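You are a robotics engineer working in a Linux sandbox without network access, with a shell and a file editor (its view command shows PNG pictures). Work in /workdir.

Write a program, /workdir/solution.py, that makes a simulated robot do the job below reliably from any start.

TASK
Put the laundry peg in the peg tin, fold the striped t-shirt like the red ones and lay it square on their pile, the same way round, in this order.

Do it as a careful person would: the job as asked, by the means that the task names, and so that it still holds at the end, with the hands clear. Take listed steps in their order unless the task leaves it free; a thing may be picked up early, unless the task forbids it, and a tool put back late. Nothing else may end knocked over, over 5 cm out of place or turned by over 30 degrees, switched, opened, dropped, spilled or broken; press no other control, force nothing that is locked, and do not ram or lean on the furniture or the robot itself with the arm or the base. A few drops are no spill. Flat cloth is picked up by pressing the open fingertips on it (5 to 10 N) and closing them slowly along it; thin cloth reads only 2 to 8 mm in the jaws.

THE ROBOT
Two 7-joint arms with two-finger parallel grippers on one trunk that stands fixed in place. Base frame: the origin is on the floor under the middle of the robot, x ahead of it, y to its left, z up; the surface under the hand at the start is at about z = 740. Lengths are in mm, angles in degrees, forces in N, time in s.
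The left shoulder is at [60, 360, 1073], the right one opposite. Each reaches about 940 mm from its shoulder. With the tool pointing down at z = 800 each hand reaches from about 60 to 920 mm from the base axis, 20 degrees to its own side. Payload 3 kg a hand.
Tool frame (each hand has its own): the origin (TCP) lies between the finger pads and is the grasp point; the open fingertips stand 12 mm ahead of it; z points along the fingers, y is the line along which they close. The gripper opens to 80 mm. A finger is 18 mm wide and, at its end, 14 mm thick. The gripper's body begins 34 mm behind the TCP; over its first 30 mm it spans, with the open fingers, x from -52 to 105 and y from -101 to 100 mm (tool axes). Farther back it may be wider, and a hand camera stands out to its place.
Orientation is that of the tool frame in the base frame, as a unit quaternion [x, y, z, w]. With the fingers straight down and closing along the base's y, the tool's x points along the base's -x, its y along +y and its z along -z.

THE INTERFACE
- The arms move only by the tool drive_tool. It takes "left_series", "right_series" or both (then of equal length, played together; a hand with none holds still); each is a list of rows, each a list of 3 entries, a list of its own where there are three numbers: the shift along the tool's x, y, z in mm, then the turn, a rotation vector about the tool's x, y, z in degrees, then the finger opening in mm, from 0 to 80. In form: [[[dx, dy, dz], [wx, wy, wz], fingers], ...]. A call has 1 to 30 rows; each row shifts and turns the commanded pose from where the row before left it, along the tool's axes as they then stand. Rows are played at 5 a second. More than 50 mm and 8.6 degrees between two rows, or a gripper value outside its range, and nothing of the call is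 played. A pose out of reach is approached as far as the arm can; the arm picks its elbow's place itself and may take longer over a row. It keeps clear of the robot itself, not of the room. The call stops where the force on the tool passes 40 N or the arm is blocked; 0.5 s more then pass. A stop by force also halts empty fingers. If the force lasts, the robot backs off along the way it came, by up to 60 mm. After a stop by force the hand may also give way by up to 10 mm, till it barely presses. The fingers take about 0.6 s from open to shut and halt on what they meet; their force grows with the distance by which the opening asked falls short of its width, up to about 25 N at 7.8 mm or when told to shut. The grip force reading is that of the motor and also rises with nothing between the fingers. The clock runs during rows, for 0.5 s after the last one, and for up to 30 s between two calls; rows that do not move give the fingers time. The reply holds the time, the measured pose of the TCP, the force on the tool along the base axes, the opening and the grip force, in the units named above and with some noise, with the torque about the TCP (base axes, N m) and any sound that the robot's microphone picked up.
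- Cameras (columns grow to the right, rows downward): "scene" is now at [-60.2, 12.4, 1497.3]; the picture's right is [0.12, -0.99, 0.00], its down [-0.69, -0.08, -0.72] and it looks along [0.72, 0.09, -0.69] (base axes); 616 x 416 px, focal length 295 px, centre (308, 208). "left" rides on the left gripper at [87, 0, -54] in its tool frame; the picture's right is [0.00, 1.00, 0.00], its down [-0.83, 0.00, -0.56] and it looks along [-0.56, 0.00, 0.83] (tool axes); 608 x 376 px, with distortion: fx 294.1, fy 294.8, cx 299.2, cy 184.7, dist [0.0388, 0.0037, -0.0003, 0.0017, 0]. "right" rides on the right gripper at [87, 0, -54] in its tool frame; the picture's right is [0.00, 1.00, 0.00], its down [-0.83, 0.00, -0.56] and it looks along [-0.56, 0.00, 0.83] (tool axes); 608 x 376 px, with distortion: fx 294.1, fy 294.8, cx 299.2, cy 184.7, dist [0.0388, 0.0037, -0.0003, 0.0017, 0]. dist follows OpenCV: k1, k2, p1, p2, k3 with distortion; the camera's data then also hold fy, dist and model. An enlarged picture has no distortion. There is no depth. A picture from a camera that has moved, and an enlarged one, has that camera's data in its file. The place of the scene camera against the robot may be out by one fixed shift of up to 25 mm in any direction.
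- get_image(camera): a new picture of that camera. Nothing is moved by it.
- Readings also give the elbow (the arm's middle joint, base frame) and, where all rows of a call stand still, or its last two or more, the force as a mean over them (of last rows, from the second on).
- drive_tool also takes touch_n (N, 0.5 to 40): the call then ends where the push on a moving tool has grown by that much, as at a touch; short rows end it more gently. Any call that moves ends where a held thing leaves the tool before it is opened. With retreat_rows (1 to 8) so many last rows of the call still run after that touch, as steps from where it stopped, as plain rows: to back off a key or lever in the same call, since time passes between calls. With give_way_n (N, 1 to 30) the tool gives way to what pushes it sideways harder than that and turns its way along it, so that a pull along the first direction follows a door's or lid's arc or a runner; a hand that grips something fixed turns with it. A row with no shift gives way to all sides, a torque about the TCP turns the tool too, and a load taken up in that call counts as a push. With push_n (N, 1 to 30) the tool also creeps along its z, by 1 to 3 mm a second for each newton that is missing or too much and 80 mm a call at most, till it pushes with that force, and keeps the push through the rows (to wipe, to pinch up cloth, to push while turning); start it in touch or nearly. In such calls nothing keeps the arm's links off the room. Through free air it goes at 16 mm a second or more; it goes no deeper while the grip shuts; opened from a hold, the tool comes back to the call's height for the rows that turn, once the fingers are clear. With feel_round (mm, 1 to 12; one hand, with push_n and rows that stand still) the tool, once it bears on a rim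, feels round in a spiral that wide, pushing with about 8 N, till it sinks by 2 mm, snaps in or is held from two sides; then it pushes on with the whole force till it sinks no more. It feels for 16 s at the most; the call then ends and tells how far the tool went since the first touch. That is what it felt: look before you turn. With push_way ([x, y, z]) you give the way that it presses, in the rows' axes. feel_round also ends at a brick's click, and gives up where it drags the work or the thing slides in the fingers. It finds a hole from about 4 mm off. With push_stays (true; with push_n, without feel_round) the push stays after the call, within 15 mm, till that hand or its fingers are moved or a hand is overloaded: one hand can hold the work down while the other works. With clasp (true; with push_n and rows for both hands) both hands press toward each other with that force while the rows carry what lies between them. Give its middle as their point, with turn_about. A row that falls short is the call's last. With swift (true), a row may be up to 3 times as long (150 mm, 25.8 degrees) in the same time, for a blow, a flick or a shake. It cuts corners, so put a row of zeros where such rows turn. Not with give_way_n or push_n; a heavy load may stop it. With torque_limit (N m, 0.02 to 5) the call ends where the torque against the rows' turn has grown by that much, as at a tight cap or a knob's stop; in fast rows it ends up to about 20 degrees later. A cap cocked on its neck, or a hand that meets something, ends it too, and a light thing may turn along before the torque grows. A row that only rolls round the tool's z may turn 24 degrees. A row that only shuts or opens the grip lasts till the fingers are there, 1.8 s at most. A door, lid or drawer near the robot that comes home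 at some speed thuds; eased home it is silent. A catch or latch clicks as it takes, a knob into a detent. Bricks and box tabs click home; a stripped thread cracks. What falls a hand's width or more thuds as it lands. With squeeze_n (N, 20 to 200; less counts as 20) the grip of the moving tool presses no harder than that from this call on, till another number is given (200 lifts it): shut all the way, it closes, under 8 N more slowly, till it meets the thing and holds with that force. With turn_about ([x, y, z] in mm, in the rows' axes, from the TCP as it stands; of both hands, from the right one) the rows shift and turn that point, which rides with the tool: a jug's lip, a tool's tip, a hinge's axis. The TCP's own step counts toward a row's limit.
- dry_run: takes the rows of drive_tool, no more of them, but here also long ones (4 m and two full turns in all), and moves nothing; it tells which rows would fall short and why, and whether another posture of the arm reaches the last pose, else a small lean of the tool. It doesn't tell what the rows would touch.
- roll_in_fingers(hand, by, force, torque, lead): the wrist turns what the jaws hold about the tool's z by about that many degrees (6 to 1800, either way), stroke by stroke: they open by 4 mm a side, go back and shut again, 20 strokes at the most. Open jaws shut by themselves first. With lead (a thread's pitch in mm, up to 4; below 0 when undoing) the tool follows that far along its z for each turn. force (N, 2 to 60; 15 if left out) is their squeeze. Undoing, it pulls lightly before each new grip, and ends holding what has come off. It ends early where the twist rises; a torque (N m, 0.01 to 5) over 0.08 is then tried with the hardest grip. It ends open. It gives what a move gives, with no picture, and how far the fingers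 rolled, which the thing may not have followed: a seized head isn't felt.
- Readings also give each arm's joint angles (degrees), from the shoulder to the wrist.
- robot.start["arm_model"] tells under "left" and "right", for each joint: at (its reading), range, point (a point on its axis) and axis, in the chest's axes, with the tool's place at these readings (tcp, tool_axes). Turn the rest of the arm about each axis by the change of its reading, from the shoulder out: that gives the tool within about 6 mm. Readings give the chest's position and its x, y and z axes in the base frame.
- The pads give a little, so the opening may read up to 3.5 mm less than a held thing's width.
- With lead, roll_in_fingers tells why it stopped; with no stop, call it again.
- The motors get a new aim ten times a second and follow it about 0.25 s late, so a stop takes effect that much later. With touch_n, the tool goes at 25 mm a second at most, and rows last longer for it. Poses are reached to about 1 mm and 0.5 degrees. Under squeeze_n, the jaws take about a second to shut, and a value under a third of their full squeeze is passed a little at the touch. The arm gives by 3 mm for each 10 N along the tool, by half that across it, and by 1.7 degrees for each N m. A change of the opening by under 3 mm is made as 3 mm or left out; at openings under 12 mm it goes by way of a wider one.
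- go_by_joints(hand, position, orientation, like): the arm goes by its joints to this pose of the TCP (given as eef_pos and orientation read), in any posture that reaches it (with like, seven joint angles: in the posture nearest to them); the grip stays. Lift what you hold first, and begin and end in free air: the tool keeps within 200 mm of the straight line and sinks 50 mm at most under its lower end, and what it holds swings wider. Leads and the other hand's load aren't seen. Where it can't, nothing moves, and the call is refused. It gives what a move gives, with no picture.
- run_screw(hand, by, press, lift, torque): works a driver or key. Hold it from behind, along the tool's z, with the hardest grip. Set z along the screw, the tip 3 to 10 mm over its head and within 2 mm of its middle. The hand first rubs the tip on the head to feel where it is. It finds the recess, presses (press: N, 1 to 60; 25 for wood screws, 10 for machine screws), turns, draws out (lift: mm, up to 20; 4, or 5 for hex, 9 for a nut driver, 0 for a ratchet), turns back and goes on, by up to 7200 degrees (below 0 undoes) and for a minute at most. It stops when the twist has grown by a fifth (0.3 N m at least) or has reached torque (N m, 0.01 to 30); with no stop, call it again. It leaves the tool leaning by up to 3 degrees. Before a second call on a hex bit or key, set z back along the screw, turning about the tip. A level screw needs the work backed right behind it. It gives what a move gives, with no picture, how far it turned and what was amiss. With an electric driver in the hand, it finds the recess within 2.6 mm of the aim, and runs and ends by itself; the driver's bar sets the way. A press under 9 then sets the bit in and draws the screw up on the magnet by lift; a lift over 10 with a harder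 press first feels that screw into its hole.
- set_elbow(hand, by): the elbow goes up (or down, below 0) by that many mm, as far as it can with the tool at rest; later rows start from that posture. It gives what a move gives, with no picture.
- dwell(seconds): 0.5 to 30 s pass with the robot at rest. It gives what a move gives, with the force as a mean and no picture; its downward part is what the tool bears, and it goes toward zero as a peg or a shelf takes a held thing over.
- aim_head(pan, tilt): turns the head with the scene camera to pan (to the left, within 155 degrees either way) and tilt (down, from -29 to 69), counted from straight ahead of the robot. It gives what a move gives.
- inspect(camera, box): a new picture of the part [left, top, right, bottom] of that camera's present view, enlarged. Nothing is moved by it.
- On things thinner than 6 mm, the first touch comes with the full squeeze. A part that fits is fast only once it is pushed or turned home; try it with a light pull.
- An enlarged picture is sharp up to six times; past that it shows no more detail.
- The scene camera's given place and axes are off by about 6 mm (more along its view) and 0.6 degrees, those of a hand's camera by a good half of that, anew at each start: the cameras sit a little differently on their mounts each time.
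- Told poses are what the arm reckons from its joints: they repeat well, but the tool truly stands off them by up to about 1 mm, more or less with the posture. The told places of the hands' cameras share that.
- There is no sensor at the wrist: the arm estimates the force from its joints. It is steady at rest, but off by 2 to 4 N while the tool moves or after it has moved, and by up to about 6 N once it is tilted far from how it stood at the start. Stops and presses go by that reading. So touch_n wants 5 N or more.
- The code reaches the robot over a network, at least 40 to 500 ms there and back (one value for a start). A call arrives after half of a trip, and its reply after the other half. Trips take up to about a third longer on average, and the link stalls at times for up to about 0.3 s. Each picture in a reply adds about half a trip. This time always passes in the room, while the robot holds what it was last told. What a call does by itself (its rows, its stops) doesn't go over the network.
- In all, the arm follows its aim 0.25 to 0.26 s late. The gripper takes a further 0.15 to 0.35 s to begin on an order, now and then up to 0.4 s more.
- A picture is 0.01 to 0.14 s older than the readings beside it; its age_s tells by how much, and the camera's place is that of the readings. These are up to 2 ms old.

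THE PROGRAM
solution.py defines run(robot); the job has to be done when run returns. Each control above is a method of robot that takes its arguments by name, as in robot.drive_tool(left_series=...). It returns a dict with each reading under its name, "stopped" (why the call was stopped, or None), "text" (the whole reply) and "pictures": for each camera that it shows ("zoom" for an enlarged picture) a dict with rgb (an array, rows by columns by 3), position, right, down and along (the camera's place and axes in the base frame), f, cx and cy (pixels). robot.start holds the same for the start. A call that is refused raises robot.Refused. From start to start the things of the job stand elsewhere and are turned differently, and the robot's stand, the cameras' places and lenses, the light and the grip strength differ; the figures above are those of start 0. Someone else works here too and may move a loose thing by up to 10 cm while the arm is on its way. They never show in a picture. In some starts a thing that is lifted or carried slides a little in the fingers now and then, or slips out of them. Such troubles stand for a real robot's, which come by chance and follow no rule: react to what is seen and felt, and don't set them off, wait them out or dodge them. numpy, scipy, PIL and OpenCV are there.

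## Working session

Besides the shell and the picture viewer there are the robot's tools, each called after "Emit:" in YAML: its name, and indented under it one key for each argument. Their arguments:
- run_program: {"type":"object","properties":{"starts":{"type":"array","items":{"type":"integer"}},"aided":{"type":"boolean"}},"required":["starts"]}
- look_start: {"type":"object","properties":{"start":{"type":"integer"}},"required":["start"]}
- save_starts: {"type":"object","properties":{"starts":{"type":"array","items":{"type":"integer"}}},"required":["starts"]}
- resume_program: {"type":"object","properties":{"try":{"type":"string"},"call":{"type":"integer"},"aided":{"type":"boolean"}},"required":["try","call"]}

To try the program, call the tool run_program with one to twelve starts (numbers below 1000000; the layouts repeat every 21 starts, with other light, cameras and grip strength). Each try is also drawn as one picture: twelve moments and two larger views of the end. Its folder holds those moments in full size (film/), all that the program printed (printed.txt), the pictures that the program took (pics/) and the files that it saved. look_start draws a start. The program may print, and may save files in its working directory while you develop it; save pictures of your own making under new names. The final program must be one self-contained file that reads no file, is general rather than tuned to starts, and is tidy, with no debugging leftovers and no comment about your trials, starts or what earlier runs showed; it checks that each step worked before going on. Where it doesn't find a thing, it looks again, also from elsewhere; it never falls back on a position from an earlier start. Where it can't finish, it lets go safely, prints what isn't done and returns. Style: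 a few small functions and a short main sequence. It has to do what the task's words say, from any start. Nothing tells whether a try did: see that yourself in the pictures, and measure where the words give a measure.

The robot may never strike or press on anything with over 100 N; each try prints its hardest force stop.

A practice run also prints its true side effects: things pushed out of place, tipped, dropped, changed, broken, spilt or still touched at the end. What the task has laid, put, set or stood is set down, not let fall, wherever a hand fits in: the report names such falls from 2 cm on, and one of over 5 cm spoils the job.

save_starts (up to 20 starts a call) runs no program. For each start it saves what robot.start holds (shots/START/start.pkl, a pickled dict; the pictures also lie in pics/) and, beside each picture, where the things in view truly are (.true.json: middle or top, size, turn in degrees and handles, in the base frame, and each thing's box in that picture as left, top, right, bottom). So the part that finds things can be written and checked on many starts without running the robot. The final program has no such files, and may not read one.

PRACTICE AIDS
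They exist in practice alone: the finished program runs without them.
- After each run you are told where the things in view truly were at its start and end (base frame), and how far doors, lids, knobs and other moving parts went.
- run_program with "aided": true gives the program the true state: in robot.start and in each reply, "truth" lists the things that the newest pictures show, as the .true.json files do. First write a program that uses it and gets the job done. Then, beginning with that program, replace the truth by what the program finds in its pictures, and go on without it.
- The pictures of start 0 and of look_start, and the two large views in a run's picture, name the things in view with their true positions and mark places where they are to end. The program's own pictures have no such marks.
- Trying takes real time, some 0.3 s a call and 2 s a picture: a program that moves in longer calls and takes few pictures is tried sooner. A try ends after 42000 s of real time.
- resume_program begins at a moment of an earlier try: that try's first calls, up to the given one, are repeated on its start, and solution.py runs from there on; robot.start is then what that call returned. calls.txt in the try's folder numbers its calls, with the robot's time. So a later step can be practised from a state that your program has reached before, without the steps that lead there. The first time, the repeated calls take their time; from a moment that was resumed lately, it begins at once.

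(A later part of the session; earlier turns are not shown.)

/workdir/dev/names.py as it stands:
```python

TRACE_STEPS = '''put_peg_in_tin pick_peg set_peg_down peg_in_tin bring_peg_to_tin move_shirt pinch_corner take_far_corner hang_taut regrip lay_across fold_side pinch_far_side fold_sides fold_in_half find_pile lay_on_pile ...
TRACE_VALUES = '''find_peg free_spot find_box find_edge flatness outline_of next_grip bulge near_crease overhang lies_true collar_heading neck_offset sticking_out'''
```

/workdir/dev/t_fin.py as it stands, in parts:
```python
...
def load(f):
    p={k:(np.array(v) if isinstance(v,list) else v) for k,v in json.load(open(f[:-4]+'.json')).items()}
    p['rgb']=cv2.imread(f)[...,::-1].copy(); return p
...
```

```bash
cd /workdir; sed -n 1,330p src/d_job.py
```

```text
# ---------------------------------------------------------------- the table

class Table:
    """Where things are: the near edge, the tin, the pile and the free stretch between them."""

    def __init__(self, arms):
        self.tin = self.pile = self.home = None
        park(arms)
        for pan in (0, -25, 25):
            arms.turn_head(pan, 44)
            view = survey(arms)
            self.tin = self.tin or find_box(view, view.blue, 125, 85)
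            self.pile = self.pile or find_box(view, view.red, *FOLDED)
            if self.tin and self.pile:
                break
        else:
            raise Trouble('the tin or the pile is not in view')
        if pan:
            arms.turn_head(0, 44)
        self.edge = find_edge(view) + 35
        self.middle = self.free_middle()
        self.edge = find_edge(look_down(arms, self))

    def room(self):
        """The least and the most y at which the shirt's middle leaves room for it on both sides."""
        side = np.abs(way(self.pile.angle)) @ FOLDED[::-1] / 2
        return self.pile.centre[1] + side + 255, self.tin.centre[1] - 288

    def free_middle(self, wish=None):
        low, high = self.room()
        wish = np.clip((low + high) / 2, -80, 0) if wish is None else wish
        return float(np.clip(wish, low, high)) if low < high else (low + high) / 2

    def height_under(self, aims, least):
        """How high things may stand where the hands come down."""
        near = [np.all(np.abs(Lie(box.centre, box.angle).own(aim.place[:2])) < [box.width / 2 + 42, box.length / 2 + 42])
                for box in (self.tin, self.pile) for aim in aims.values()]
        return 56 if any(near) else least

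    @property
    def near_hand(self):
        return 'left' if self.middle > 0 else 'right'


def park(arms):
    aims = {hand: in_air(hand, [380, 520 * SIDE[hand], 1100], 0, 80) for hand in SIDE}
    arms.travel(aims)
    for hand, aim in aims.items():
        arms.unwind(hand, aim)


def aside(table, hand, opening=80):
    return in_air(hand, [470, np.clip(table.middle + 450 * SIDE[hand], -520, 520), 1020], -45 * SIDE[hand], opening)


def survey(arms):
    picture = arms.scene([[x, y, TABLE] for x in (470, 1050) for y in (-760, 620)])
    return View(picture, (440, -800), (1080, 620), TABLE + 15, 2.5)


def look_at(arms, hand, spot, height, level, yaw=0.0, half=(220, 240), others=None):
    arms.travel({hand: looking_at(hand, spot, height, yaw), **(others or {})})
    return View(arms.picture(hand), np.subtract(spot, half), np.add(spot, half), level, 2.0 if height > 260 else 1.5)


def look_down(arms, table, height=530, level=TABLE + 5):
    """The whole free stretch from above."""
    hand = table.near_hand
    return look_at(arms, hand, (table.edge + 0.32 * height, table.middle), height, level, half=(0.6 * height, 400),
                   others={OTHER[hand]: aside(table, OTHER[hand])})


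def rise(arms, hands, by=110):
    """Let go and take the hands straight up."""
    arms.move({hand: [raised(arms.now(hand), 0, min(80, arms.width(hand) + 28)), raised(arms.now(hand), by)]
               for hand in hands})


def let_go(arms, table):
    """Bring whatever is still held down on the free stretch, and open."""
    held = arms.holding()
    free = [hand for hand in SIDE if hand not in held]
    if free:
        rise(arms, free, 60)
        arms.travel({hand: aside(table, hand) for hand in free})
    if held:
        apart = 110 * (len(held) - 1)
        spots = {hand: [table.edge + 140, table.middle + apart * SIDE[hand]] for hand in held}
        heights = (max(900, arms.now(held[0]).place[2]), TABLE + 60)
        arms.move({hand: [in_air(hand, spots[hand] + [z], -60 * SIDE[hand]) for z in heights] for hand in held})
        rise(arms, held)


# ---------------------------------------------------------------- the peg

def along(hand, box):
    """The yaw at which the fingers close across the box's length."""
    out = outward(hand, box.centre)
    return out + wrap(box.angle - out, 180)


def free_spot(view, table):
    """A place on the table that both hands reach, well clear of everything."""
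    room = distance_to(view, morph(larger_things(view), cv2.MORPH_OPEN, 3))
    spots = view.points(view.x > table.edge + 45)
    reach = np.maximum(*(np.linalg.norm(spots - shoulder(hand)[:2], axis=1) + 15 * SIDE[hand] for hand in SIDE))
    return spots[np.argmax(np.minimum(view.at(room, spots), 120) - 0.05 * reach - 999 * (reach > 775))]


def pick_peg(arms, table, hand, peg):
    """Returns False, with the peg untouched, if the fingers would land on the shirt."""
    for height in (290, 170):
        view = look_at(arms, hand, peg.centre, height, TABLE + 12, along(hand, peg),
                       others={OTHER[hand]: aside(table, OTHER[hand])})
        peg = find_peg(view)
        if peg is None:
            raise Trouble('the peg is not where it was')
    if view.at(distance_to(view, larger_things(view) & view.cloth), peg.centre + np.outer([-30, 30], way(peg.angle + 90))).min() < 10:
        return False
    grasp = in_air(hand, np.append(peg.centre, TABLE + TIPS + 4), along(hand, peg), most=18)
    arms.move({hand: raised(grasp, 28, 46)})
    arms.move({hand: grasp}, touch_n=8)
    arms.carry({hand: [raised(arms.now(hand), 0, 0), raised(grasp, 30), raised(grasp, 115)]})
    return True


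def set_peg_down(arms, hand, spot, floor, yaw):
    aim = in_air(hand, np.append(spot, floor + TIPS + 4), yaw, most=9)
    arms.carry({hand: raised(aim, 40)})
    arms.carry({hand: aim}, touch_n=6)
    arms.move({hand: [raised(arms.now(hand), 0, arms.width(hand) + 14), raised(aim, 100)]})


def peg_in_tin(arms, table):
    view = look_at(arms, 'left', table.tin.centre, 220, TABLE + 14, along('left', table.tin))
    tin = find_box(view, view.blue, 125, 85)
    if tin is None:
        return False
    table.tin = tin
    inside = morph(view.hull(view.blue | (np.hypot(view.x - tin.centre[0], view.y - tin.centre[1]) < 45)),
                   cv2.MORPH_ERODE, view.size(12))
    return morph(inside & ~view.blue, cv2.MORPH_OPEN, view.size(6)).sum() * view.res ** 2 > 450


def bring_peg_to_tin(arms, table):
    hand = 'left'
    for height in (130, 60):
        yaw = along(hand, table.tin)
        arms.carry({hand: in_air(hand, np.append(table.tin.centre - 0.4 * height * way(yaw), TABLE + 50 + height), yaw)},
                   rest=1)
        view = View(arms.picture(hand), table.tin.centre - 220, table.tin.centre + 220, TABLE + 33, 1.5)
        table.tin = find_box(view, view.blue, 125, 85) or table.tin
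    set_peg_down(arms, hand, table.tin.centre, TABLE + 4, along(hand, table.tin))


def put_peg_in_tin(arms, table):
    """Only the left hand reaches the tin: the right one brings it a peg that lies too far off."""
    for attempt in range(7):
        try:
            park(arms)
            view = survey(arms)
            peg = (find_peg(view) if attempt < 4 else None) or find_peg(look_down(arms, table))
            if peg is None and peg_in_tin(arms, table):
                return
            hand = 'left' if peg and np.linalg.norm(peg.centre - shoulder('left')[:2]) < 775 else 'right'
            if peg is None or not pick_peg(arms, table, hand, peg):
                move_shirt(arms, table, table.middle + (120 if attempt % 2 == 0 else -100))
            elif hand == 'right':
                spot = free_spot(view, table)
                arms.carry({hand: in_air(hand, np.append(spot, TABLE + 130), 60)})
                set_peg_down(arms, hand, spot, TABLE, 60)
            else:
                bring_peg_to_tin(arms, table)
                if peg_in_tin(arms, table):
                    return
        except Trouble as trouble:
            print('peg:', trouble)
            let_go(arms, table)
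    raise Trouble('the peg is not in the tin')


def move_shirt(arms, table, y):
    """Lift the shirt off whatever it covers, and let it down in a heap at this y."""
    hand, x = pinch_corner(arms, table), table.edge + 165
    places = [arms.now(hand).place + [0, 0, 200], [x, y, 1270], [x, y, TABLE + 70]]
    arms.carry({hand: [in_air(hand, place, facing(hand)) for place in places]})
    rise(arms, [hand])


# ---------------------------------------------------------------- opening the shirt

def facing(hand):
    """The yaw at which two hands hold a sheet between them, their cameras outward."""
    return -90.0 * SIDE[hand]


def pinch_at(arms, table, hand, spot, yaw, opening=32, height=10):
    aims = {hand: on_table(hand, spot, yaw)}
    arms.pinch(aims, opening, table.height_under(aims, height))


def pinch_corner(arms, table):
    """Take the shirt by the corner that sticks out at its near left. Plain cloth, near the collar, is for the left hand."""
    view = look_down(arms, table)
    clear_of_tin = np.hypot(view.x - table.tin.centre[0], view.y - table.tin.centre[1]) > 115
    mask = view.shirt(clear_of_tin & (view.x > table.edge))
    tip = farthest_tip(view.points(mask), way(120), 36)
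    hand = 'left' if abs(view.at(view.stripes(mask), tip)) < 0.5 else 'right'
    hand = hand if np.linalg.norm(tip - shoulder(hand)[:2]) < 805 else OTHER[hand]
    arms.travel({OTHER[hand]: aside(table, OTHER[hand])})
    pinch_at(arms, table, hand, tip, 30 if hand == 'right' else -60, 36, 20)
    return hand


def take_far_corner(arms, table, keeper):
    """Let the shirt hang from one hand, draw it out on the table, and pinch the trailing corner with the other."""
    hand, side, x = OTHER[keeper], SIDE[keeper], table.edge + 135
    places = [np.append(arms.now(keeper).place[:2], max(arms.now(keeper).place[2], TABLE + 145)),
              [x, table.middle - 60 * side, 1300]]
    arms.carry({keeper: [in_air(keeper, place, facing(keeper)) for place in places], hand: aside(table, hand)}, step=70)
    places = [[x, table.middle - 150 * side, 1270], [x, table.middle + 270 * side, 885]]
    arms.carry({keeper: [in_air(keeper, place, facing(keeper)) for place in places]})
    view = look_at(arms, hand, (x, table.middle - 50 * side), 340, TABLE + 5, facing(hand), half=(200, 290))
    pinch_at(arms, table, hand, farthest_tip(view.points(view.shirt(view.x > table.edge)), [0, -side], 30), facing(hand))


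def sheet(table, x, height, span):
    return {hand: in_air(hand, [x, table.middle + SIDE[hand] * span / 2, TABLE + height], facing(hand)) for hand in SIDE}


def span_of(arms):
    return np.linalg.norm(arms.now('left').place - arms.now('right').place)


def hang_taut(arms, table):
    """Lift the shirt with both hands, draw it taut and see how it hangs."""
    x, height = table.edge + 150, 475
    aims = sheet(table, x, height, max(span_of(arms) - 5, 270))
    arms.carry({hand: [raised(arms.now(hand), 70), aim] for hand, aim in aims.items()})
    arms.carry(sheet(table, x, height, 560), step=10, touch_n=5)
    span = span_of(arms)
    low, high = (TABLE, table.middle - span / 2 - 100), (TABLE + height - 20, table.middle + span / 2 + 100)
    picture = arms.scene([[x, y, z] for z in (low[0], high[0] + 60) for y in (low[1], high[1])])
    return Hang(View(picture, low, high, x, 2.5, upright=True), arms.now('left').place, span)


TAKES = [('hem', (148, 7), (0.7, -0.7), 0),             # places on the rim to move a hand to: the part, its (u, v),
         ('sleeve', (186, 358), (0.57, 0.82), 0),       # the way out of the cloth, and how much worse it serves
         ('sleeve', (140, 384), (0.43, 0.9), 30),
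         ('sleeve', (100, 399), (0.36, 0.93), 70)]


def nearest_grip(own):
    """Which part of the shirt this (u, v) is nearest to, on which side, and how near."""
    side = np.sign(own[0]) or 1.0
    gaps = {part: np.linalg.norm(own * [side, 1] - grip) for part, grip in GRIPS.items()}
    part = min(gaps, key=gaps.get)
    return part, side, gaps[part]


def hangs_by_one_side(hang):
    """Whether the left hand has a sleeve, and the right one the hem corner on the same side."""
    parts, sides, gaps = zip(*map(nearest_grip, hang.ends))
    near = [gap < 80 or (abs(u) > 75 and v > 360) for gap, (u, v) in zip(gaps, hang.ends)]
    return hang.misfit < MISFIT and parts == tuple(PARTS.values()) and sides[0] == sides[1] and all(near)


def next_grip(hang):
    """The hand that keeps its hold, and the free-hanging (s, d) for the other, with the way out of the cloth there."""
    options = []
    ring = 20 * way(np.arange(0, 360, 45)).T
    for keeper, at in (('left', 0), ('right', hang.span)):
        kept, kept_side, gap = nearest_grip(hang.grips[keeper])
        for (part, own, out, worse), side in ((take, side) for take in TAKES for side in (1, -1)):
            place, beyond = (hang.place((own + mm * np.array(out)) * [side, 1]) for mm in (0, 20))
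            if place[1] > 130 and abs(place[0] - at) > 130 and hang.layers(place + ring).max() < 2:
                diagonal = int(side != kept_side)
                changes_left = 2 if part == kept else diagonal if kept == PARTS[keeper] else 4 - diagonal
                cost = worse + (gap if kept == 'hem' else 30 + 3 * gap) + 150 * changes_left
                options.append((cost, keeper, place, beyond - place))
    return min(options, key=lambda option: option[0])[1:] if options else None


def regrip(arms, table, hang, keeper, place, out):
    """Lay the hanging part on the table, trailing toward the robot, and move one hand to this place on it."""
    hand, span = OTHER[keeper], hang.span - 25
    x = min(table.edge + max(hang.depth, place[1] + 30), *(farthest_x(h, table.middle + SIDE[h] * span / 2, 860) for h in SIDE))
    start, end = sheet(table, x - hang.depth - 25, hang.depth + 25, span), sheet(table, x, 85, span)
    arms.carry({h: [start[h], end[h]] for h in SIDE})
    rise(arms, [hand], 60)
    expected = np.array([x + 45 - place[1], table.middle + span * (0.5 - place[0] / hang.span)])
    if np.linalg.norm(expected - end[keeper].place[:2]) < 250:          # the keeper's wrist makes room
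        arms.carry({keeper: leaning_out(keeper, end[keeper].place, upright(facing(keeper), 20, facing(keeper)))})
    view = look_at(arms, hand, (table.edge + 110, expected[1]), 340, TABLE + 5, facing(hand), half=(190, 260))
    spot = farthest_tip(view.points(view.shirt(view.x > table.edge)), -out[::-1], 34, expected)
    spot[0] = max(spot[0], table.edge + 22)
    try:
        pinch_at(arms, table, hand, spot, heading(arms.now(keeper).place[:2] - spot))
    except Slip:                        # from the same hold it would come to the same miss again
        rise(arms, [keeper], 60)
        raise


def change_grip(arms, table, hang):
    """Move one hand to a better place on the shirt, or just give up the older grip if none is in sight."""
    choice = next_grip(hang) if hang.misfit < MISFIT else None
    if choice:
        regrip(arms, table, hang, *choice)
    else:
        hand = OTHER[arms.newest]
        arms.move({hand: raised(arms.now(hand), 0, 40)}, rest=2)


def hold_one_side(arms, table):
    """Take the shirt up and change grips till it hangs by one side. Returns how it hangs and the number of changes."""
    changes = 0
    while not arms.late():
        held = arms.holding()
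        try:
            if not held:
                pinch_corner(arms, table)
            elif len(held) == 1:
                take_far_corner(arms, table, held[0])
            else:
                hang = hang_taut(arms, table)
                if hangs_by_one_side(hang):
                    return hang, changes
                change_grip(arms, table, hang)
        except Slip:
            free_empty_hands(arms)
```

```bash
cd /workdir; sed -n 331,800p src/d_job.py
```

```text
        changes += 1
    raise Trouble('the shirt does not come to lie flat')


def free_empty_hands(arms):
    empty = [hand for hand in SIDE if not arms.holds(hand)]
    if empty:
        rise(arms, empty, 70)


# ---------------------------------------------------------------- folding

def in_turn(*aims):
    return {hand: [both[hand] for both in aims] for hand in aims[0]}


def fold_over(arms, creases, reaches, heights, pose):
    """Carry the held edge over the crease and let go.

    For each hand: a point of the crease, the way on from it, and the height of the cloth on which the edge lands.
    pose gives the hands' aims for their places, in the air or once the edge is down.
    """
    def aims(ahead, up, beyond=0, lift=0, opening=None):
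        places = {hand: np.append(creases[hand] + ahead * reach + (beyond - 0.8 * heights[hand] * (up == 0)) * unit(reach),
                                  TABLE + TIPS + heights[hand] + up * np.linalg.norm(reach) + lift)
                  for hand, reach in reaches.items()}
        return {hand: aim._replace(opening=opening) for hand, aim in pose(places, up == 0).items()}
    gap = 17 + max(map(arms.width, SIDE))
    arms.carry(in_turn(aims(-1, 0.03), aims(-0.6, 0.52), aims(0, 0.8), aims(0.55, 0.55), aims(1, 0, 0, 4)), step=35)
    arms.move(in_turn(*[aims(1, 0, 0, 0, gap)] * 3, aims(1, 0, 26), aims(1, 0, 34, 100)), step=35)


def fold_side(arms, lie, grips, side):
    """Fold the near (-1) or far (1) side, held at these (u, v), onto the shirt. The far sleeve lands on the near one."""
    inward, turn = -side * lie.axes[0], lie.angle - 90
    creases = {'left': CREASE, 'right': CREASE - 10 * (side > 0)}          # the hem end spreads when it is carried

    def pose(places, down):
        return {hand: Aim(place, upright(facing(hand) + turn, -14, heading(inward))) if down
                else in_air(hand, place, facing(hand) + turn, most=20) for hand, place in places.items()}
    fold_over(arms, {hand: lie.place([side * creases[hand], v]) for hand, (_, v) in grips.items()},
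              {hand: (u - creases[hand]) * inward for hand, (u, _) in grips.items()},
              {'left': 27 if side > 0 else 14, 'right': 14}, pose)


JAW = 40.0                         # the opening for taking an edge


def lay_across(arms, table, u):
    """Lay the shirt down toward the robot and fold the side that is held, at these u, back over it."""
    run = np.sqrt((span_of(arms) - 14) ** 2 - (u['left'] - u['right']) ** 2)
    grips = {'left': (u['left'], GRIPS['hem'][1] + run), 'right': (u['right'], GRIPS['hem'][1])}
    y = table.free_middle(-44) - LENGTH / 2
    far = min(farthest_x(hand, y + v, 895) for hand, (_, v) in grips.items())
    in_reach = farthest_x('left', y + GRIPS['sleeve'][1], 832) - GRIPS['sleeve'][0] - JAW / 2
    x = min(np.clip(in_reach, table.edge + CREASE - 4, table.edge + CREASE + 20), 652, far - 240)
    lie, paths = Lie((x, y), 90), {}
    for hand, (u, v) in grips.items():
        end = np.append(lie.place([6 - u, v]), TABLE + TIPS + 20)
        top = np.array([min(far, x + 285), end[1], TABLE + TIPS + 262 + u])
        paths[hand] = [in_air(hand, place, facing(hand)) for place in (top, top, top, (top + end) / 2, end)]
    arms.carry(paths)
    fold_side(arms, lie, grips, -1)
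    return lie


def pinch_far_side(arms, table, points, lies):
    """Take the far edge by the sleeve and by the hem. Returns the u at which each hand has it."""
    aims, inward = {}, {}
    for hand, part in PARTS.items():
        lie = lies[part]
        u, v = GRIPS[part] + [JAW / 2, 0]
        if part == 'sleeve':
            own = lie.own(points)
            v = min(v + 4, own[np.abs(own[:, 0] - u) < 5, 1].max(initial=v) - 15)
        x, y = lie.place([u, v])
        aims[hand] = on_table(hand, [min(x, farthest_x(hand, y, 835)), y], facing(hand) + lie.angle - 90)
        inward[hand] = -lie.axes[0]
    arms.pinch(aims, JAW, table.height_under(aims, 10), inward)
    return {hand: lies[part].own(arms.now(hand).place[:2])[0] for hand, part in PARTS.items()}


def fold_far_side(arms, lie):
    """The edge is drawn a little longer on its way, so that it lands smooth."""
    u = {hand: lie.own(arms.now(hand).place[:2])[0] for hand in SIDE}
    sleeve = max(u['left'], (u['left'] + GRIPS['sleeve'][0]) / 2), 14 + min(339, span_of(arms) + 32)
    fold_side(arms, lie, {'left': sleeve, 'right': (u['right'], 14)}, 1)


def lies_true(points, lie, lies):
    """Whether the far corners and the collar are where the near crease says they should be."""
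    hem, sleeve = (lie.own(lies[part].place(corner)) - corner for part, corner in CORNERS.items())
    return np.all(np.abs([*hem, *(sleeve + [9, 10]), neck_offset(lie.own(points))]) < [30, 35, 36, 50, 22])


def fold_sides(arms, table):
    """Turn the shirt over till it lies flat on its front, and fold both sides in."""
    uneven, pinched = 0, None
    while True:
        hang, changes = hold_one_side(arms, table)
        exact = changes == 0 and max(nearest_grip(own)[2] for own in hang.ends) < 50
        estimate = {hand: np.clip(abs(hang.grips[hand][0]), 120, CORNERS[part][0] - 20) for hand, part in PARTS.items()}
        try:
            guess = lay_across(arms, table, pinched if exact else estimate)
            view = look_down(arms, table)
            mask = view.shirt()
            points = view.points(mask)
            lies = {part: corner_lie(points, guess, part) for part in CORNERS}
            flat = flatness(view, mask, lies)
            uneven += int(flat < 0.6) + 2 * int(flat < 0.22)
            if uneven > 2:              # it is twisted in itself: let it hang from one corner again
                uneven = 0
                continue
            lie, crooked = near_crease(points, guess)
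            pinched = pinch_far_side(arms, table, points, lies)
            if exact and hang.front and flat > 0.6 and crooked < 16 and lies_true(points, lie, lies):
                return fold_far_side(arms, lie)
        except Slip:
            free_empty_hands(arms)


def pinch_right_end(arms, table, points, box, far, pose, inset, height):
    """Take both corners of the folded shirt's right end, this far in. Returns where each hand then is."""
    lie, spots = Lie(box.centre, box.angle), {}
    u, v = lie.own(points).T
    middle = lie.own(middle_at(points, box, 30 - box.length / 2))[0]
    for hand, across in ((far, APART / 2), (OTHER[far], -APART / 2)):
        end = v[np.abs(u - middle - 0.9 * across) < 14].min(initial=25 - box.length / 2)
        spots[hand] = lie.place([middle + across, end + inset])
    opening = inset + 15
    aims = pose({hand: np.append(spot - opening / 2 * lie.axes[1], TABLE + TIPS) for hand, spot in spots.items()})
    park(arms)
    arms.travel({hand: [aside(table, hand), Aim(aim.place + [0, 130 * SIDE[hand], 130], aim.turn)] for hand, aim in aims.items()})
    arms.pinch(aims, opening, table.height_under(aims, height), dict.fromkeys(SIDE, lie.axes[1]))
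    return spots


def fold_in_half(arms, table):
    """Fold the hem half of the strip onto the collar half."""
    view = look_down(arms, table, 480, TABLE + 8)
    points = view.points(view.shirt())
    strip = outline_of(points, 90)
    if strip.length < 385 or abs(strip.width - FOLDED[1]) > 25 or bulge(points, strip) > 18:
        raise Trouble('the sides are not folded neatly')
    spots = pinch_right_end(arms, table, points, strip, 'right', side_by_side, 30, 13)
    leftward = unit(middle_at(points, strip, strip.length / 2 - 90) - middle_at(points, strip, 30 - strip.length / 2))
    crease = strip.centre + (strip.length / 2 - FOLDED[0] + 17) * leftward          # it will roll out a little when lifted
    reaches = {hand: (crease - spot) @ leftward * leftward for hand, spot in spots.items()}
    fold_over(arms, {hand: spots[hand] + reaches[hand] for hand in SIDE}, reaches, dict.fromkeys(SIDE, 22),
              lambda places, _: side_by_side(places))


# ---------------------------------------------------------------- stacking

def look_at_pile(arms, table, level):
    return look_at(arms, 'right', table.pile.centre, 400, level, half=(260, 280), others={'left': aside(table, 'left')})


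def find_pile(arms, table, covered=False):
    """See where the pile stands now; its angle is the heading of its collar end. Where it first stood is its home."""
    for _ in range(2):
        view = look_at_pile(arms, table, TABLE + (44 if covered else 34))
        box = find_box(view, view.footprint(view.red | (covered and view.cloth), 24), *FOLDED)
        if box:
            collar = table.pile.angle + wrap(box.angle - table.pile.angle, 90) if table.home else collar_heading(view, box)
            shortfall = 0 if covered else (FOLDED[0] - box.length) / 2 + 2
            table.pile = Box(box.centre + shortfall * way(wrap(collar, 180)), *FOLDED, collar)
            table.home = table.home or table.pile
            return table.pile
        park(arms)
        view = survey(arms)
        box = find_box(view, view.red | (covered and view.cloth & view.top), *FOLDED)
        table.pile = table.pile._replace(centre=(box or table.pile).centre)
    raise Trouble('the pile is not in view')


def slide(arms, start, end):
    """Press the right hand's open fingertips on the pile, and draw it from one aim toward the other."""
    arms.travel({'right': [raised(start, PILE_TOP - TABLE + z, 80) for z in (100, 30, 4)]})
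    try:
        for _ in range(5):
            arms.move({'right': [arms.now('right')] * 5}, push_n=9)
            if arms.readings['right_contact_force'][2] > 4.5:
                break
        arms.move({'right': [arms.now('right')] * 3}, push_n=16)
        arms.move({'right': raised(end, arms.now('right').place[2] - end.place[2])}, step=14, push_n=16)
    except Trouble as trouble:
        print('pile:', trouble)
    rise(arms, ['right'])


def draw_pile(arms, table, spot):
    for _ in range(4):
        start = on_table('right', table.pile.centre, wrap(table.pile.angle, 180))
        slide(arms, start, on_table('right', spot, 10))
        end = arms.now('right')
        turned = (end.turn * start.turn.inv()).as_rotvec(degrees=True)[2]
        table.pile = table.pile._replace(centre=end.place[:2], angle=table.pile.angle + turned)
        if np.linalg.norm(find_pile(arms, table).centre - spot) < 35:
            return
    raise Trouble('the pile does not follow the hand')


def make_room(arms, table):
    """Draw the pile aside if it stands where the shirt is to be folded."""
    find_pile(arms, table)
    low, high = table.room()
    middle = min(high, -80)
    if low > min(high + 10, -40):
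        x, y = table.home.centre
        draw_pile(arms, table, np.array([x, min(y, middle - 380)]))
    table.middle = table.free_middle()


def push_pile(arms, pile, side, distance, turn):
    """Push the pile along an arc with both fingertips at its foot; side is the push's heading against the pile's."""
    def pile_at(done):
        angle = turn * done / distance
        return pile._replace(centre=pile.centre + done * way(pile.angle + side + angle / 2), angle=pile.angle + angle)

    def aim(done, back, up=0):
        toward = pile_at(done).angle + side
        spot = pile_at(done).centre - (FOLDED[int(side % 180 != 0)] / 2 + 12 + back) * way(toward)
        return Aim(np.append(spot, TABLE + 20 + up), upright(toward, 18, toward), 80)
    arms.travel({'right': [Aim(aim(0, 30, 150).place, upright(45)), aim(0, 30, 120), aim(0, 30, 50)]})
    if not arms.move({'right': aim(0, 28)}, touch_n=12):
        arms.move({'right': [aim(0, 5), aim(distance, 0)]}, step=12, touch_n=15)
    done = min(np.linspace(0, distance, 60), key=lambda d: np.linalg.norm(aim(d, 0).place[:2] - arms.now('right').place[:2]))
    arms.travel({'right': [aim(done, 30, 10), aim(done, 35, 120), Aim(aim(done, 35, 150).place, upright(45))]})
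    return pile_at(done)


def push_pile_home(arms, table, covered):
    """Push the pile back to its place: once from its side and once from its end, which share the turn."""
    for _ in range(3):
        pile, home = table.pile, table.home
        turn, share = wrap(home.angle - pile.angle), 0.5
        if np.linalg.norm(home.centre - pile.centre) < 30 and abs(turn) < 18:
            return
        for _ in range(6):
            ways = way(pile.angle + np.array([share * turn / 2 - 90, (1 + share) * turn / 2]))
            across, ahead = np.linalg.solve(ways, home.centre - pile.centre)
            share = abs(across) / (abs(across) + abs(ahead) + 1)
        for side, distance, part in ((-90, across, share), (0, ahead, 1 - share)):
            if abs(distance) > 12:
                table.pile = push_pile(arms, table.pile, side + 180 * (distance < 0), abs(distance), part * turn)
        park(arms)
        find_pile(arms, table, covered)
    raise Trouble('the pile is not back in its place')


def carry_to_pile(arms, table, points):
    """Lift the folded shirt by its crease, turn its collar half the pile's way and draw it down onto the pile."""
    packet, pile = outline_of(points, 90), table.pile
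    far, inset = 'left' if abs(wrap(pile.angle)) < 90 else 'right', 26
    spots = pinch_right_end(arms, table, points, packet, far, lambda places: along_crease(far, places), inset, 19)
    start, axis = (spots['left'] + spots['right']) / 2, heading(spots[far] - spots[OTHER[far]])
    end, hang = Lie(pile.centre, pile.angle).place([5, inset - 13 - packet.length / 2]), packet.length - inset
    top, turn = end + (hang + 35) * way(pile.angle), wrap(pile.angle + 92 - axis)

    def aims(middle, turned, z, lean=0, opening=None):
        half = APART / 2 * way(axis + turned * turn)
        places = {far: np.append(middle + half, z + TIPS), OTHER[far]: np.append(middle - half, z + TIPS)}
        return along_crease(far, places, lean, opening)

    def over(run, up, lean, opening=None):
        return aims(end + run * way(pile.angle), 1, PILE_TOP + up, lean, opening)
    arms.carry(in_turn(aims(start + [0, 30], 0, TABLE + 100), aims(start + [0, 30], 0.25, TABLE + 195),
                       aims(0.75 * start + 0.25 * top, 0.55, PILE_TOP + hang + 30, 10), over(hang + 35, hang + 27, 30)),
               step=30, rest=3)
    arms.carry(in_turn(over(hang - 8, hang - 20, 28), over(hang / 2, hang / 2 - 8, 22), over(35, 36, 20), over(0, 18, 20)), step=28)
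    gap = 20 + max(map(arms.width, SIDE))
    arms.move(in_turn(*[over(-9, 17, 20, gap)] * 3, over(-24, 60, 20), over(-30, 130, 0)), step=35)
    arms.travel({hand: Aim(arms.now(hand).place + [0, 130 * SIDE[hand], 60], arms.now(hand).turn) for hand in SIDE})
    park(arms)


def lay_on_pile(arms, table):
    view = look_down(arms, table, 400, TABLE + 16)
    points = view.points(view.shirt())
    packet = outline_of(points, 90)
    if abs(packet.length - FOLDED[0] + 12) > 30 or abs(packet.width - FOLDED[1]) > 27 or bulge(points, packet) > 20:
        raise Trouble('the shirt is not folded neatly')
    find_pile(arms, table)
    draw_pile(arms, table, np.array([min(table.edge + 122, 650), min(-240, packet.centre[1] - packet.length / 2 - 175)]))
    view = look_at(arms, 'left', packet.centre, 400, TABLE + 22, others={'right': aside(table, 'right')})
    carry_to_pile(arms, table, view.points(view.shirt()))


def packet_on_pile(arms, table):
    """The points that the folded shirt covers."""
    view = look_at_pile(arms, table, PILE_TOP + 14)
    return view.points(view.footprint(view.shirt(), 12))


def tuck_in(arms, lie, side, row, edge, line):
    """Push one side of the folded shirt from this edge back to the line, with the fingertips just above the pile."""
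    def aim(u, up=0):
        return Aim(np.append(lie.place([side * (u + 9), row]), PILE_TOP + TIPS + 3 + up), upright(wrap(lie.angle, 180) + 90), 30)
    arms.travel({'right': [aim(edge + 18, 120), aim(edge + 18, 20)]})
    arms.move({'right': [aim(edge + 18), aim(line - 13), aim(line - 13), aim(edge + 15)]}, step=14)      # it springs back
    arms.travel({'right': aim(edge + 15, 120)})


def square_up(arms, table):
    """Tuck in what sticks out at the folded shirt's sides. Returns whether it then lies square on the pile."""
    lie = Lie(table.pile.centre, table.pile.angle)
    points, before = packet_on_pile(arms, table), {1: 48, -1: 48}
    for _ in range(4):
        side, row, edge, line = sticking_out(lie.own(points))
        if not 11 < edge - line < before[side] - 3:
            break
        tuck_in(arms, lie, side, row, edge, line)
        points, before[side] = packet_on_pile(arms, table), edge - line
    packet = outline_of(points, lie.angle)
    return overhang(packet, table.pile) < 26 and bulge(points, packet) < 15


def covers_pile(arms, table):
    view = look_at_pile(arms, table, PILE_TOP)
    own = Lie(table.pile.centre, table.pile.angle).own(view.points(morph(view.cloth, cv2.MORPH_OPEN, view.size(10))))
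    return np.all(np.abs(own) < np.add(FOLDED[::-1], 60) / 2, axis=1).sum() * view.res ** 2 > 600


def fold_and_stack(arms, table):
    done = covered = False
    while not done and not arms.late(400 if covered else 100):
        try:
            if covered:
                move_shirt(arms, table, table.middle + 80)
            make_room(arms, table)
            fold_sides(arms, table)
            fold_in_half(arms, table)
            lay_on_pile(arms, table)
            done = square_up(arms, table)
        except Trouble as trouble:
            print('shirt:', trouble)
            let_go(arms, table)
        covered = done or covers_pile(arms, table)
    if table.home:
        push_pile_home(arms, table, covered)
    if not done:
        raise Trouble('the shirt does not lie neatly folded on the pile')


def run(robot):
    arms = Arms(robot)
    try:
        table = Table(arms)
        put_peg_in_tin(arms, table)
        fold_and_stack(arms, table)
    except Trouble as trouble:
        print('Not done:', trouble)
    park(arms)
```

```bash
cd /workdir; cat dev/x5.py; ls -d runs/041* ; cat runs/041*/printed.txt | cut -c1-250; cat dev/build.sh
```

```text
LIKE = {'+': [-54, -39, 24, 148, 16, 70, -40], '0': [-26, -35, 0, 150, 0, 60, -26], '-': [-3, -38, -22, 148, -14, 69, -14]}
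def trial(arms, table, centre, length, pl, pr):
    log('=====', str(centre), pl, pr, NEAR)
    park(arms)
    for hand, k in (('left', pl), ('right', pr)):
        aim = in_air(hand, [380, 520 * SIDE[hand], 1100], 0, 80)
        arms.call('go_by_joints', hand=hand, position=aim.place.tolist(), orientation=aim.turn.as_quat().tolist(), like=LIKE[k])
    spots = {h: np.array([centre[0] + 75 * SIDE[h], centre[1] - length / 2 + 26]) for h in SIDE}
    aims = along_crease('left', {h: np.append(s - [0, 20], 752) for h, s in spots.items()})
    try:
        arms.travel({hand: [aside(table, hand), Aim(aim.place + [0, 130 * SIDE[hand], 130], aim.turn)] for hand, aim in aims.items()})
        arms.move({hand: [raised(aim, 19 + z, 41) for z in (65, 65, 25, 0)] for hand, aim in aims.items()}, step=95)
        arms.move({hand: Aim(aim.place + [0, 20, 9], aim.turn) for hand, aim in aims.items()})
        start = (spots['left'] + spots['right']) / 2
        def both(middle, turned, z, lean=0):
            half = APART / 2 * way(turned * 102)
            return along_crease('left', {'left': np.append(middle + half, z + TIPS), 'right': np.append(middle - half, z + TIPS)}, lean)
        arms.move(in_turn(both(start + [0, 30], 0, TABLE + 100), both(start + [0, 30], 0.25, TABLE + 195)), step=30)
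    except Trouble as t:
        log('TROUBLE', t); print(centre, pl, pr, t)
    arms.travel({hand: Aim(arms.now(hand).place + [0, 130 * SIDE[hand], 60], arms.now(hand).turn) for hand in SIDE})
NEAR = 20
def dev_run(robot):
    arms = Arms.__new__(Arms)
    arms.robot, arms.readings, arms.opening, arms.newest = robot, dict(robot.start), {h: 80.0 for h in SIDE}, 'left'
    table = Table.__new__(Table); table.middle = -80.
    for centre, length in (((620, 61), 212), ((600, -32), 214)):
        for pl, pr in ('00', '++', '-+', '--', '+-'):
            trial(arms, table, centre, length, pl, pr)
runs/041_start250
sim time 207.1
#!/bin/bash
# usage: build.sh [final | extra.py]
cd /workdir
if [ "$1" = final ]; then cat src/[a-z]_*.py > solution.py; else cat src/[a-z]_*.py dev/names.py $1 dev/wrap.py > solution.py; fi
python3 -m py_compile solution.py
```

```bash
cd /workdir; ls -d runs/040*; for d in runs/040_*; do echo == $d; cat $d/printed.txt | cut -c1-200; done; sed -n 1,30p runs/040_start234/calls.txt | cut -c1-300
```

```text
runs/040_start234
runs/040_start235
runs/040_start238
runs/040_start239
runs/040_start241
runs/040_start242
runs/040_start243
runs/040_start246
runs/040_start247
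runs/040_start248
runs/040_start250
runs/040_start251
== runs/040_start234
peg: it slipped out of the fingers
== runs/040_start235
== runs/040_start238
== runs/040_start239
== runs/040_start241
== runs/040_start242
peg: it slipped out of the fingers
== runs/040_start243
shirt: the fingers took no cloth
shirt: the shirt does not come to lie flat
Not done: the shirt does not lie neatly folded on the pile
== runs/040_start246
== runs/040_start247
peg: it slipped out of the fingers
peg: it slipped out of the fingers
peg: it slipped out of the fingers
shirt: stopped in row 1 (left hand): the arm was blocked (arm near the other arm); the commanded pose is now the measured one
shirt: stopped in row 1 (left hand): the arm was blocked (arm near the other arm); the commanded pose is now the measured one
Not done: the pile is not back in its place
== runs/040_start248
== runs/040_start250
== runs/040_start251
1 1.6 s drive_tool
2 3.0 s aim_head
3 3.2 s get_image
4 3.5 s inspect
5 6.0 s drive_tool
6 6.2 s get_image
7 8.7 s drive_tool
8 8.9 s inspect
9 11.5 s drive_tool
10 11.8 s get_image
11 13.2 s drive_tool
12 13.4 s get_image
13 14.6 s drive_tool
14 16.5 s drive_tool
15 18.4 s drive_tool
16 20.1 s drive_tool
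17 22.4 s drive_tool
18 23.9 s drive_tool
19 24.1 s inspect
20 27.0 s drive_tool
21 27.2 s get_image
22 28.6 s drive_tool
23 28.9 s get_image
24 30.6 s drive_tool
25 32.5 s drive_tool
26 34.6 s drive_tool
27 38.0 s drive_tool
28 38.3 s get_image
29 39.7 s drive_tool
30 39.9 s get_image
```

```bash
cd /workdir; ls runs/041_start250; cat dev/t_gap.py; python3 dev/t_gap.py runs/041_start250/log.txt 2>&1 | tail -40; for d in runs/040_*; do echo $d $(grep -c go_by_joints $d/calls.txt); done
```

```text
calls.txt
film
film.png
log.txt
printed.txt
solution.py
import sys,re; sys.path.insert(0,'/workdir/dev'); from fk import *
for l in open(sys.argv[1]):
    q=re.findall(r'q\[([-\d,]+)\]',l); p=re.findall(r'[LR]\[([-\d,]+)\] F\[([-\d,]+)\]',l)
    if len(q)==2 and int(p[0][0].split(',')[2])<950:
        ql,qr=[list(map(int,x.split(','))) for x in q]
        print('  ',l.split()[0],p[0][0],'F',p[0][1],'|',p[1][0],'F',p[1][1],ql,qr,*[f'{g}:{a}-{b}' for g,a,b in gaps(ql,qr,2)],l.split(']')[-1].strip()[:70])
    elif '===' in l or 'SHORT' in l or 'TROUBLE' in l: print(l.rstrip()[:170])
   #23 696,-40,771 F 0,2,0 | 545,-39,772 F 1,-1,-1 [13, 65, 30, 68, -33, 55, -133] [0, 40, 31, 120, -82, 26, 98] 122:w6-w6 122:w6-w7 
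   #24 696,-20,765 F 3,-2,5 | 545,-19,761 F 1,-2,0 [10, 63, 30, 73, -34, 52, -134] [2, 43, 30, 117, -82, 28, 99] 122:w6-w7 130:w6-w6 
   #25 686,42,944 F 0,1,-1 | 551,-21,948 F 0,0,-1 [-3, 41, 39, 86, -28, 62, -112] [-24, 23, 58, 127, -49, 28, 44] 150:w6-w7 175:w6-hand 
===== (620, 61) - - 20
   #31 695,91,882 F 0,1,0 | 544,-170,881 F 0,-2,-2 [25, 37, -3, 93, 2, 50, -158] [33, 11, -14, 144, -30, 8, 48] 247:w6-hand 271:w7-hand 
   #32 695,-38,771 F 0,0,0 | 545,-38,772 F 0,0,1 [12, 65, 30, 69, -34, 55, -133] [49, 36, -17, 126, -32, 3, 68] 125:w6-w7 159:fore-w7 
   #33 696,-21,765 F 0,-3,7 | 545,-20,761 F 1,0,0 [10, 64, 30, 72, -34, 52, -134] [50, 38, -16, 123, -31, 4, 69] 125:w6-w7 156:fore-w7 
   #34 688,43,943 F 0,1,0 | 553,-21,947 F 1,-1,0 [-5, 43, 42, 86, -31, 64, -111] [28, 12, 6, 130, -13, 19, 19] 148:w6-w7 168:w6-hand 
===== (620, 61) + - 20
   #40 696,91,884 F -1,0,0 | 544,-170,881 F 0,0,0 [-13, 48, 45, 91, -38, 57, -136] [33, 11, -14, 144, -29, 8, 48] 266:w7-hand 272:hand-w7 
   #41 695,-40,772 F 0,2,0 | 545,-38,772 F 1,-1,0 [8, 68, 38, 68, -42, 57, -130] [49, 35, -17, 126, -32, 3, 67] 121:w6-w7 152:w6-hand 
   #42 696,-20,765 F 0,-4,8 | 545,-19,760 F 2,-1,-2 [6, 66, 37, 72, -42, 55, -130] [50, 38, -16, 123, -30, 4, 68] 124:w6-w7 159:fore-w7 
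   #43 687,44,943 F 1,0,0 | 552,-20,947 F 0,0,0 [-6, 43, 43, 86, -32, 63, -110] [29, 12, 5, 130, -13, 19, 19] 152:w6-w7 173:w6-hand 
===== (600, -32) 0 0 20
   #49 673,-5,883 F -1,1,0 | 523,-262,880 F 2,-1,0 [11, 42, 24, 90, -20, 48, -138] [-3, 6, 9, 151, -44, 4, 48] 254:w7-hand 260:hand-w7 
   #50 675,-133,772 F 1,0,0 | 525,-134,788 F 0,0,1 [10, 84, 61, 54, -68, 67, -121] [26, 27, -7, 133, -75, 4, 94] 126:w6-w7 137:w6-hand 
SHORT right 17 0 [525.0, -133.0, 771.0]  row 5 (row 5: the arm would meet the other arm; short by 18.0 mm and 0.0 degrees)
   #51 675,-114,761 F 1,0,-1 | 524,-114,762 F 2,0,0 [7, 83, 60, 59, -69, 65, -120] [30, 32, -8, 129, -79, 3, 102] 129:w6-w7 143:w6-w6 
   #52 669,-49,947 F 0,0,-2 | 533,-115,947 F -1,0,-1 [-7, 64, 69, 74, -59, 79, -96] [-4, 3, 31, 143, -7, 14, 8] 174:w6-w7 176:w7-hand 
===== (600, -32) + + 20
   #58 674,-5,882 F 0,0,-1 | 525,-264,881 F -1,-1,0 [-5, 51, 46, 88, -42, 54, -128] [-38, 9, 42, 149, -58, 8, 59] 257:w7-hand 262:hand-w7 
   #59 675,-133,773 F 0,0,0 | 525,-132,771 F -1,0,0 [15, 77, 46, 54, -52, 62, -124] [47, 32, -26, 137, -45, -6, 73] 132:w6-w7 156:w6-hand 
   #60 674,-114,760 F 0,1,0 | 525,-114,761 F 0,0,0 [12, 76, 46, 61, -53, 58, -123] [49, 34, -25, 135, -44, -6, 74] 118:w6-w7 144:w6-hand 
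   #61 668,-50,947 F -1,0,-1 | 532,-114,947 F 0,-1,0 [0, 53, 52, 75, -42, 71, -101] [19, 3, 8, 144, -4, 13, 6] 172:w6-w7 183:w7-hand 
===== (600, -32) - + 20
   #67 675,-4,881 F 0,1,-1 | 526,-263,884 F 1,-1,1 [29, 40, 2, 90, -1, 46, -149] [-35, 8, 39, 149, -55, 8, 57] 244:w6-hand 255:w7-hand 
   #68 676,-132,771 F 1,0,0 | 526,-134,788 F 0,1,0 [11, 84, 60, 54, -68, 67, -121] [-10, 31, 29, 132, -90, 19, 100] 120:w6-w7 132:w6-hand 
SHORT right 17 0 [525.0, -133.0, 771.0]  row 5 (row 5: the arm would meet the other arm; short by 18.0 mm and 0.0 degrees)
   #69 674,-114,762 F 0,0,0 | 525,-113,761 F 1,-2,1 [7, 82, 60, 60, -68, 65, -120] [-6, 36, 28, 128, -93, 21, 104] 126:w6-w7 138:w6-w6 
   #70 668,-49,946 F -1,1,0 | 531,-116,947 F 0,0,-1 [-6, 63, 67, 74, -57, 78, -96] [-49, 11, 73, 142, -32, 16, 26] 172:w6-w7 174:w7-hand 
===== (600, -32) - - 20
   #77 674,-4,881 F 0,0,0 | 525,-264,882 F 0,-1,0 [29, 39, 2, 91, -1, 46, -149] [26, 6, -18, 153, -29, 2, 37] 249:w6-hand 258:w7-hand 
   #78 675,-133,772 F 0,-1,2 | 525,-133,771 F 0,0,0 [15, 77, 46, 55, -52, 61, -124] [51, 32, -25, 140, -19, -8, 51] 124:w6-w7 149:w6-hand 
   #79 675,-112,760 F -1,0,-1 | 525,-113,760 F 0,-1,0 [12, 75, 45, 61, -53, 58, -123] [52, 34, -24, 138, -18, -7, 52] 124:w6-w7 149:w6-hand 
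   #80 667,-52,947 F -1,1,-1 | 532,-114,948 F 0,0,0 [1, 53, 51, 75, -42, 71, -101] [41, 3, -14, 144, -2, 14, 3] 166:w6-w7 179:w7-hand 
===== (600, -32) + - 20
   #87 677,-1,882 F 0,0,-1 | 525,-264,882 F 0,0,0 [-5, 51, 46, 88, -42, 55, -128] [25, 6, -17, 153, -27, 2, 36] 258:w7-hand 265:hand-w7 
   #88 674,-133,771 F 0,1,-1 | 525,-132,771 F 0,-1,0 [15, 77, 47, 55, -53, 61, -123] [50, 32, -24, 140, -17, -8, 49] 122:w6-w7 151:w6-hand 
   #89 675,-114,762 F -1,0,-2 | 525,-113,761 F 0,-2,0 [10, 77, 48, 61, -56, 59, -122] [53, 34, -24, 138, -16, -8, 50] 127:w6-w7 143:w6-hand 
   #90 668,-51,947 F 0,1,0 | 533,-115,947 F -2,0,0 [-1, 55, 54, 74, -44, 73, -100] [41, 3, -13, 144, 0, 14, 2] 175:w6-w7 188:w7-hand 
runs/040_start234 1
runs/040_start235 3
runs/040_start238 1
runs/040_start239 1
runs/040_start241 2
runs/040_start242 1
runs/040_start243 1
runs/040_start246 3
runs/040_start247 4
runs/040_start248 3
runs/040_start250 1
runs/040_start251 1
```

```bash
cd /workdir; for d in runs/040_* runs/038_*; do f=$(ls -tr $d/pics | head -1); l=$(ls -tr $d/pics | tail -1); echo $d $(stat -c %y $d/pics/$f | cut -c6-19) $(stat -c %y $d/pics/$l| cut -c6-19) $(stat -c %y $d/calls.txt | cut -c6-19) $(tail -1 $d/calls.txt); done; nproc; python3 - <<'E'
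import json,glob
for d in sorted(glob.glob('shots/20*')):
    for f in glob.glob(d+'/pics/*scene*.true.json')+glob.glob(d+'/*scene*.true.json'):
        t=json.load(open(f)); 
        t=t if isinstance(t,list) else t.get('things',t)
        print(d,int(d[-4:])%21,[(x.get('name')[:12],x.get('turn',x.get('turn_deg'))) for x in t] if isinstance(t,list) else t); break
E
```

```text
runs/040_start234 01-01 00:00:00 01-01 00:00:00 01-01 00:00:00 284 655.6 s drive_tool
runs/040_start235 01-01 00:00:00 01-01 00:00:00 01-01 00:00:00 173 346.1 s drive_tool
runs/040_start238 01-01 00:00:00 01-01 00:00:00 01-01 00:00:00 160 321.6 s drive_tool
runs/040_start239 01-01 00:00:00 01-01 00:00:00 01-01 00:00:00 386 984.7 s drive_tool
runs/040_start241 01-01 00:00:00 01-01 00:00:00 01-01 00:00:00 174 409.1 s drive_tool
runs/040_start242 01-01 00:00:00 01-01 00:00:00 01-01 00:00:00 303 668.7 s drive_tool
runs/040_start243 01-01 00:00:00 01-01 00:00:00 01-01 00:00:00 462 1130.7 s go_by_joints
runs/040_start246 01-01 00:00:00 01-01 00:00:00 01-01 00:00:00 297 730.3 s drive_tool
runs/040_start247 01-01 00:00:00 01-01 00:00:00 01-01 00:00:00 405 885.3 s drive_tool
runs/040_start248 01-01 00:00:00 01-01 00:00:00 01-01 00:00:00 374 869.6 s drive_tool
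runs/040_start250 01-01 00:00:00 01-01 00:00:00 01-01 00:00:00 163 337.0 s drive_tool
runs/040_start251 01-01 00:00:00 01-01 00:00:00 01-01 00:00:00 136 285.6 s drive_tool
runs/038_start210 01-01 00:00:00 01-01 00:00:00 01-01 00:00:00 254 613.3 s go_by_joints
runs/038_start211 01-01 00:00:00 01-01 00:00:00 01-01 00:00:00 264 583.0 s go_by_joints
runs/038_start212 01-01 00:00:00 01-01 00:00:00 01-01 00:00:00 158 322.7 s go_by_joints
runs/038_start213 01-01 00:00:00 01-01 00:00:00 01-01 00:00:00 169 406.7 s drive_tool
runs/038_start215 01-01 00:00:00 01-01 00:00:00 01-01 00:00:00 302 645.3 s drive_tool
runs/038_start216 01-01 00:00:00 01-01 00:00:00 01-01 00:00:00 190 468.1 s drive_tool
runs/038_start217 01-01 00:00:00 01-01 00:00:00 01-01 00:00:00 273 613.8 s go_by_joints
runs/038_start219 01-01 00:00:00 01-01 00:00:00 01-01 00:00:00 154 312.4 s drive_tool
runs/038_start220 01-01 00:00:00 01-01 00:00:00 01-01 00:00:00 319 683.3 s drive_tool
runs/038_start222 01-01 00:00:00 01-01 00:00:00 01-01 00:00:00 183 375.6 s drive_tool
runs/038_start223 01-01 00:00:00 01-01 00:00:00 01-01 00:00:00 165 337.2 s go_by_joints
runs/038_start224 01-01 00:00:00 01-01 00:00:00 01-01 00:00:00 164 321.9 s go_by_joints
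2Traceback (most recent call last):
  File "<stdin>", line 6, in <module>
ValueError: invalid literal for int() with base 10: 's/20'
```

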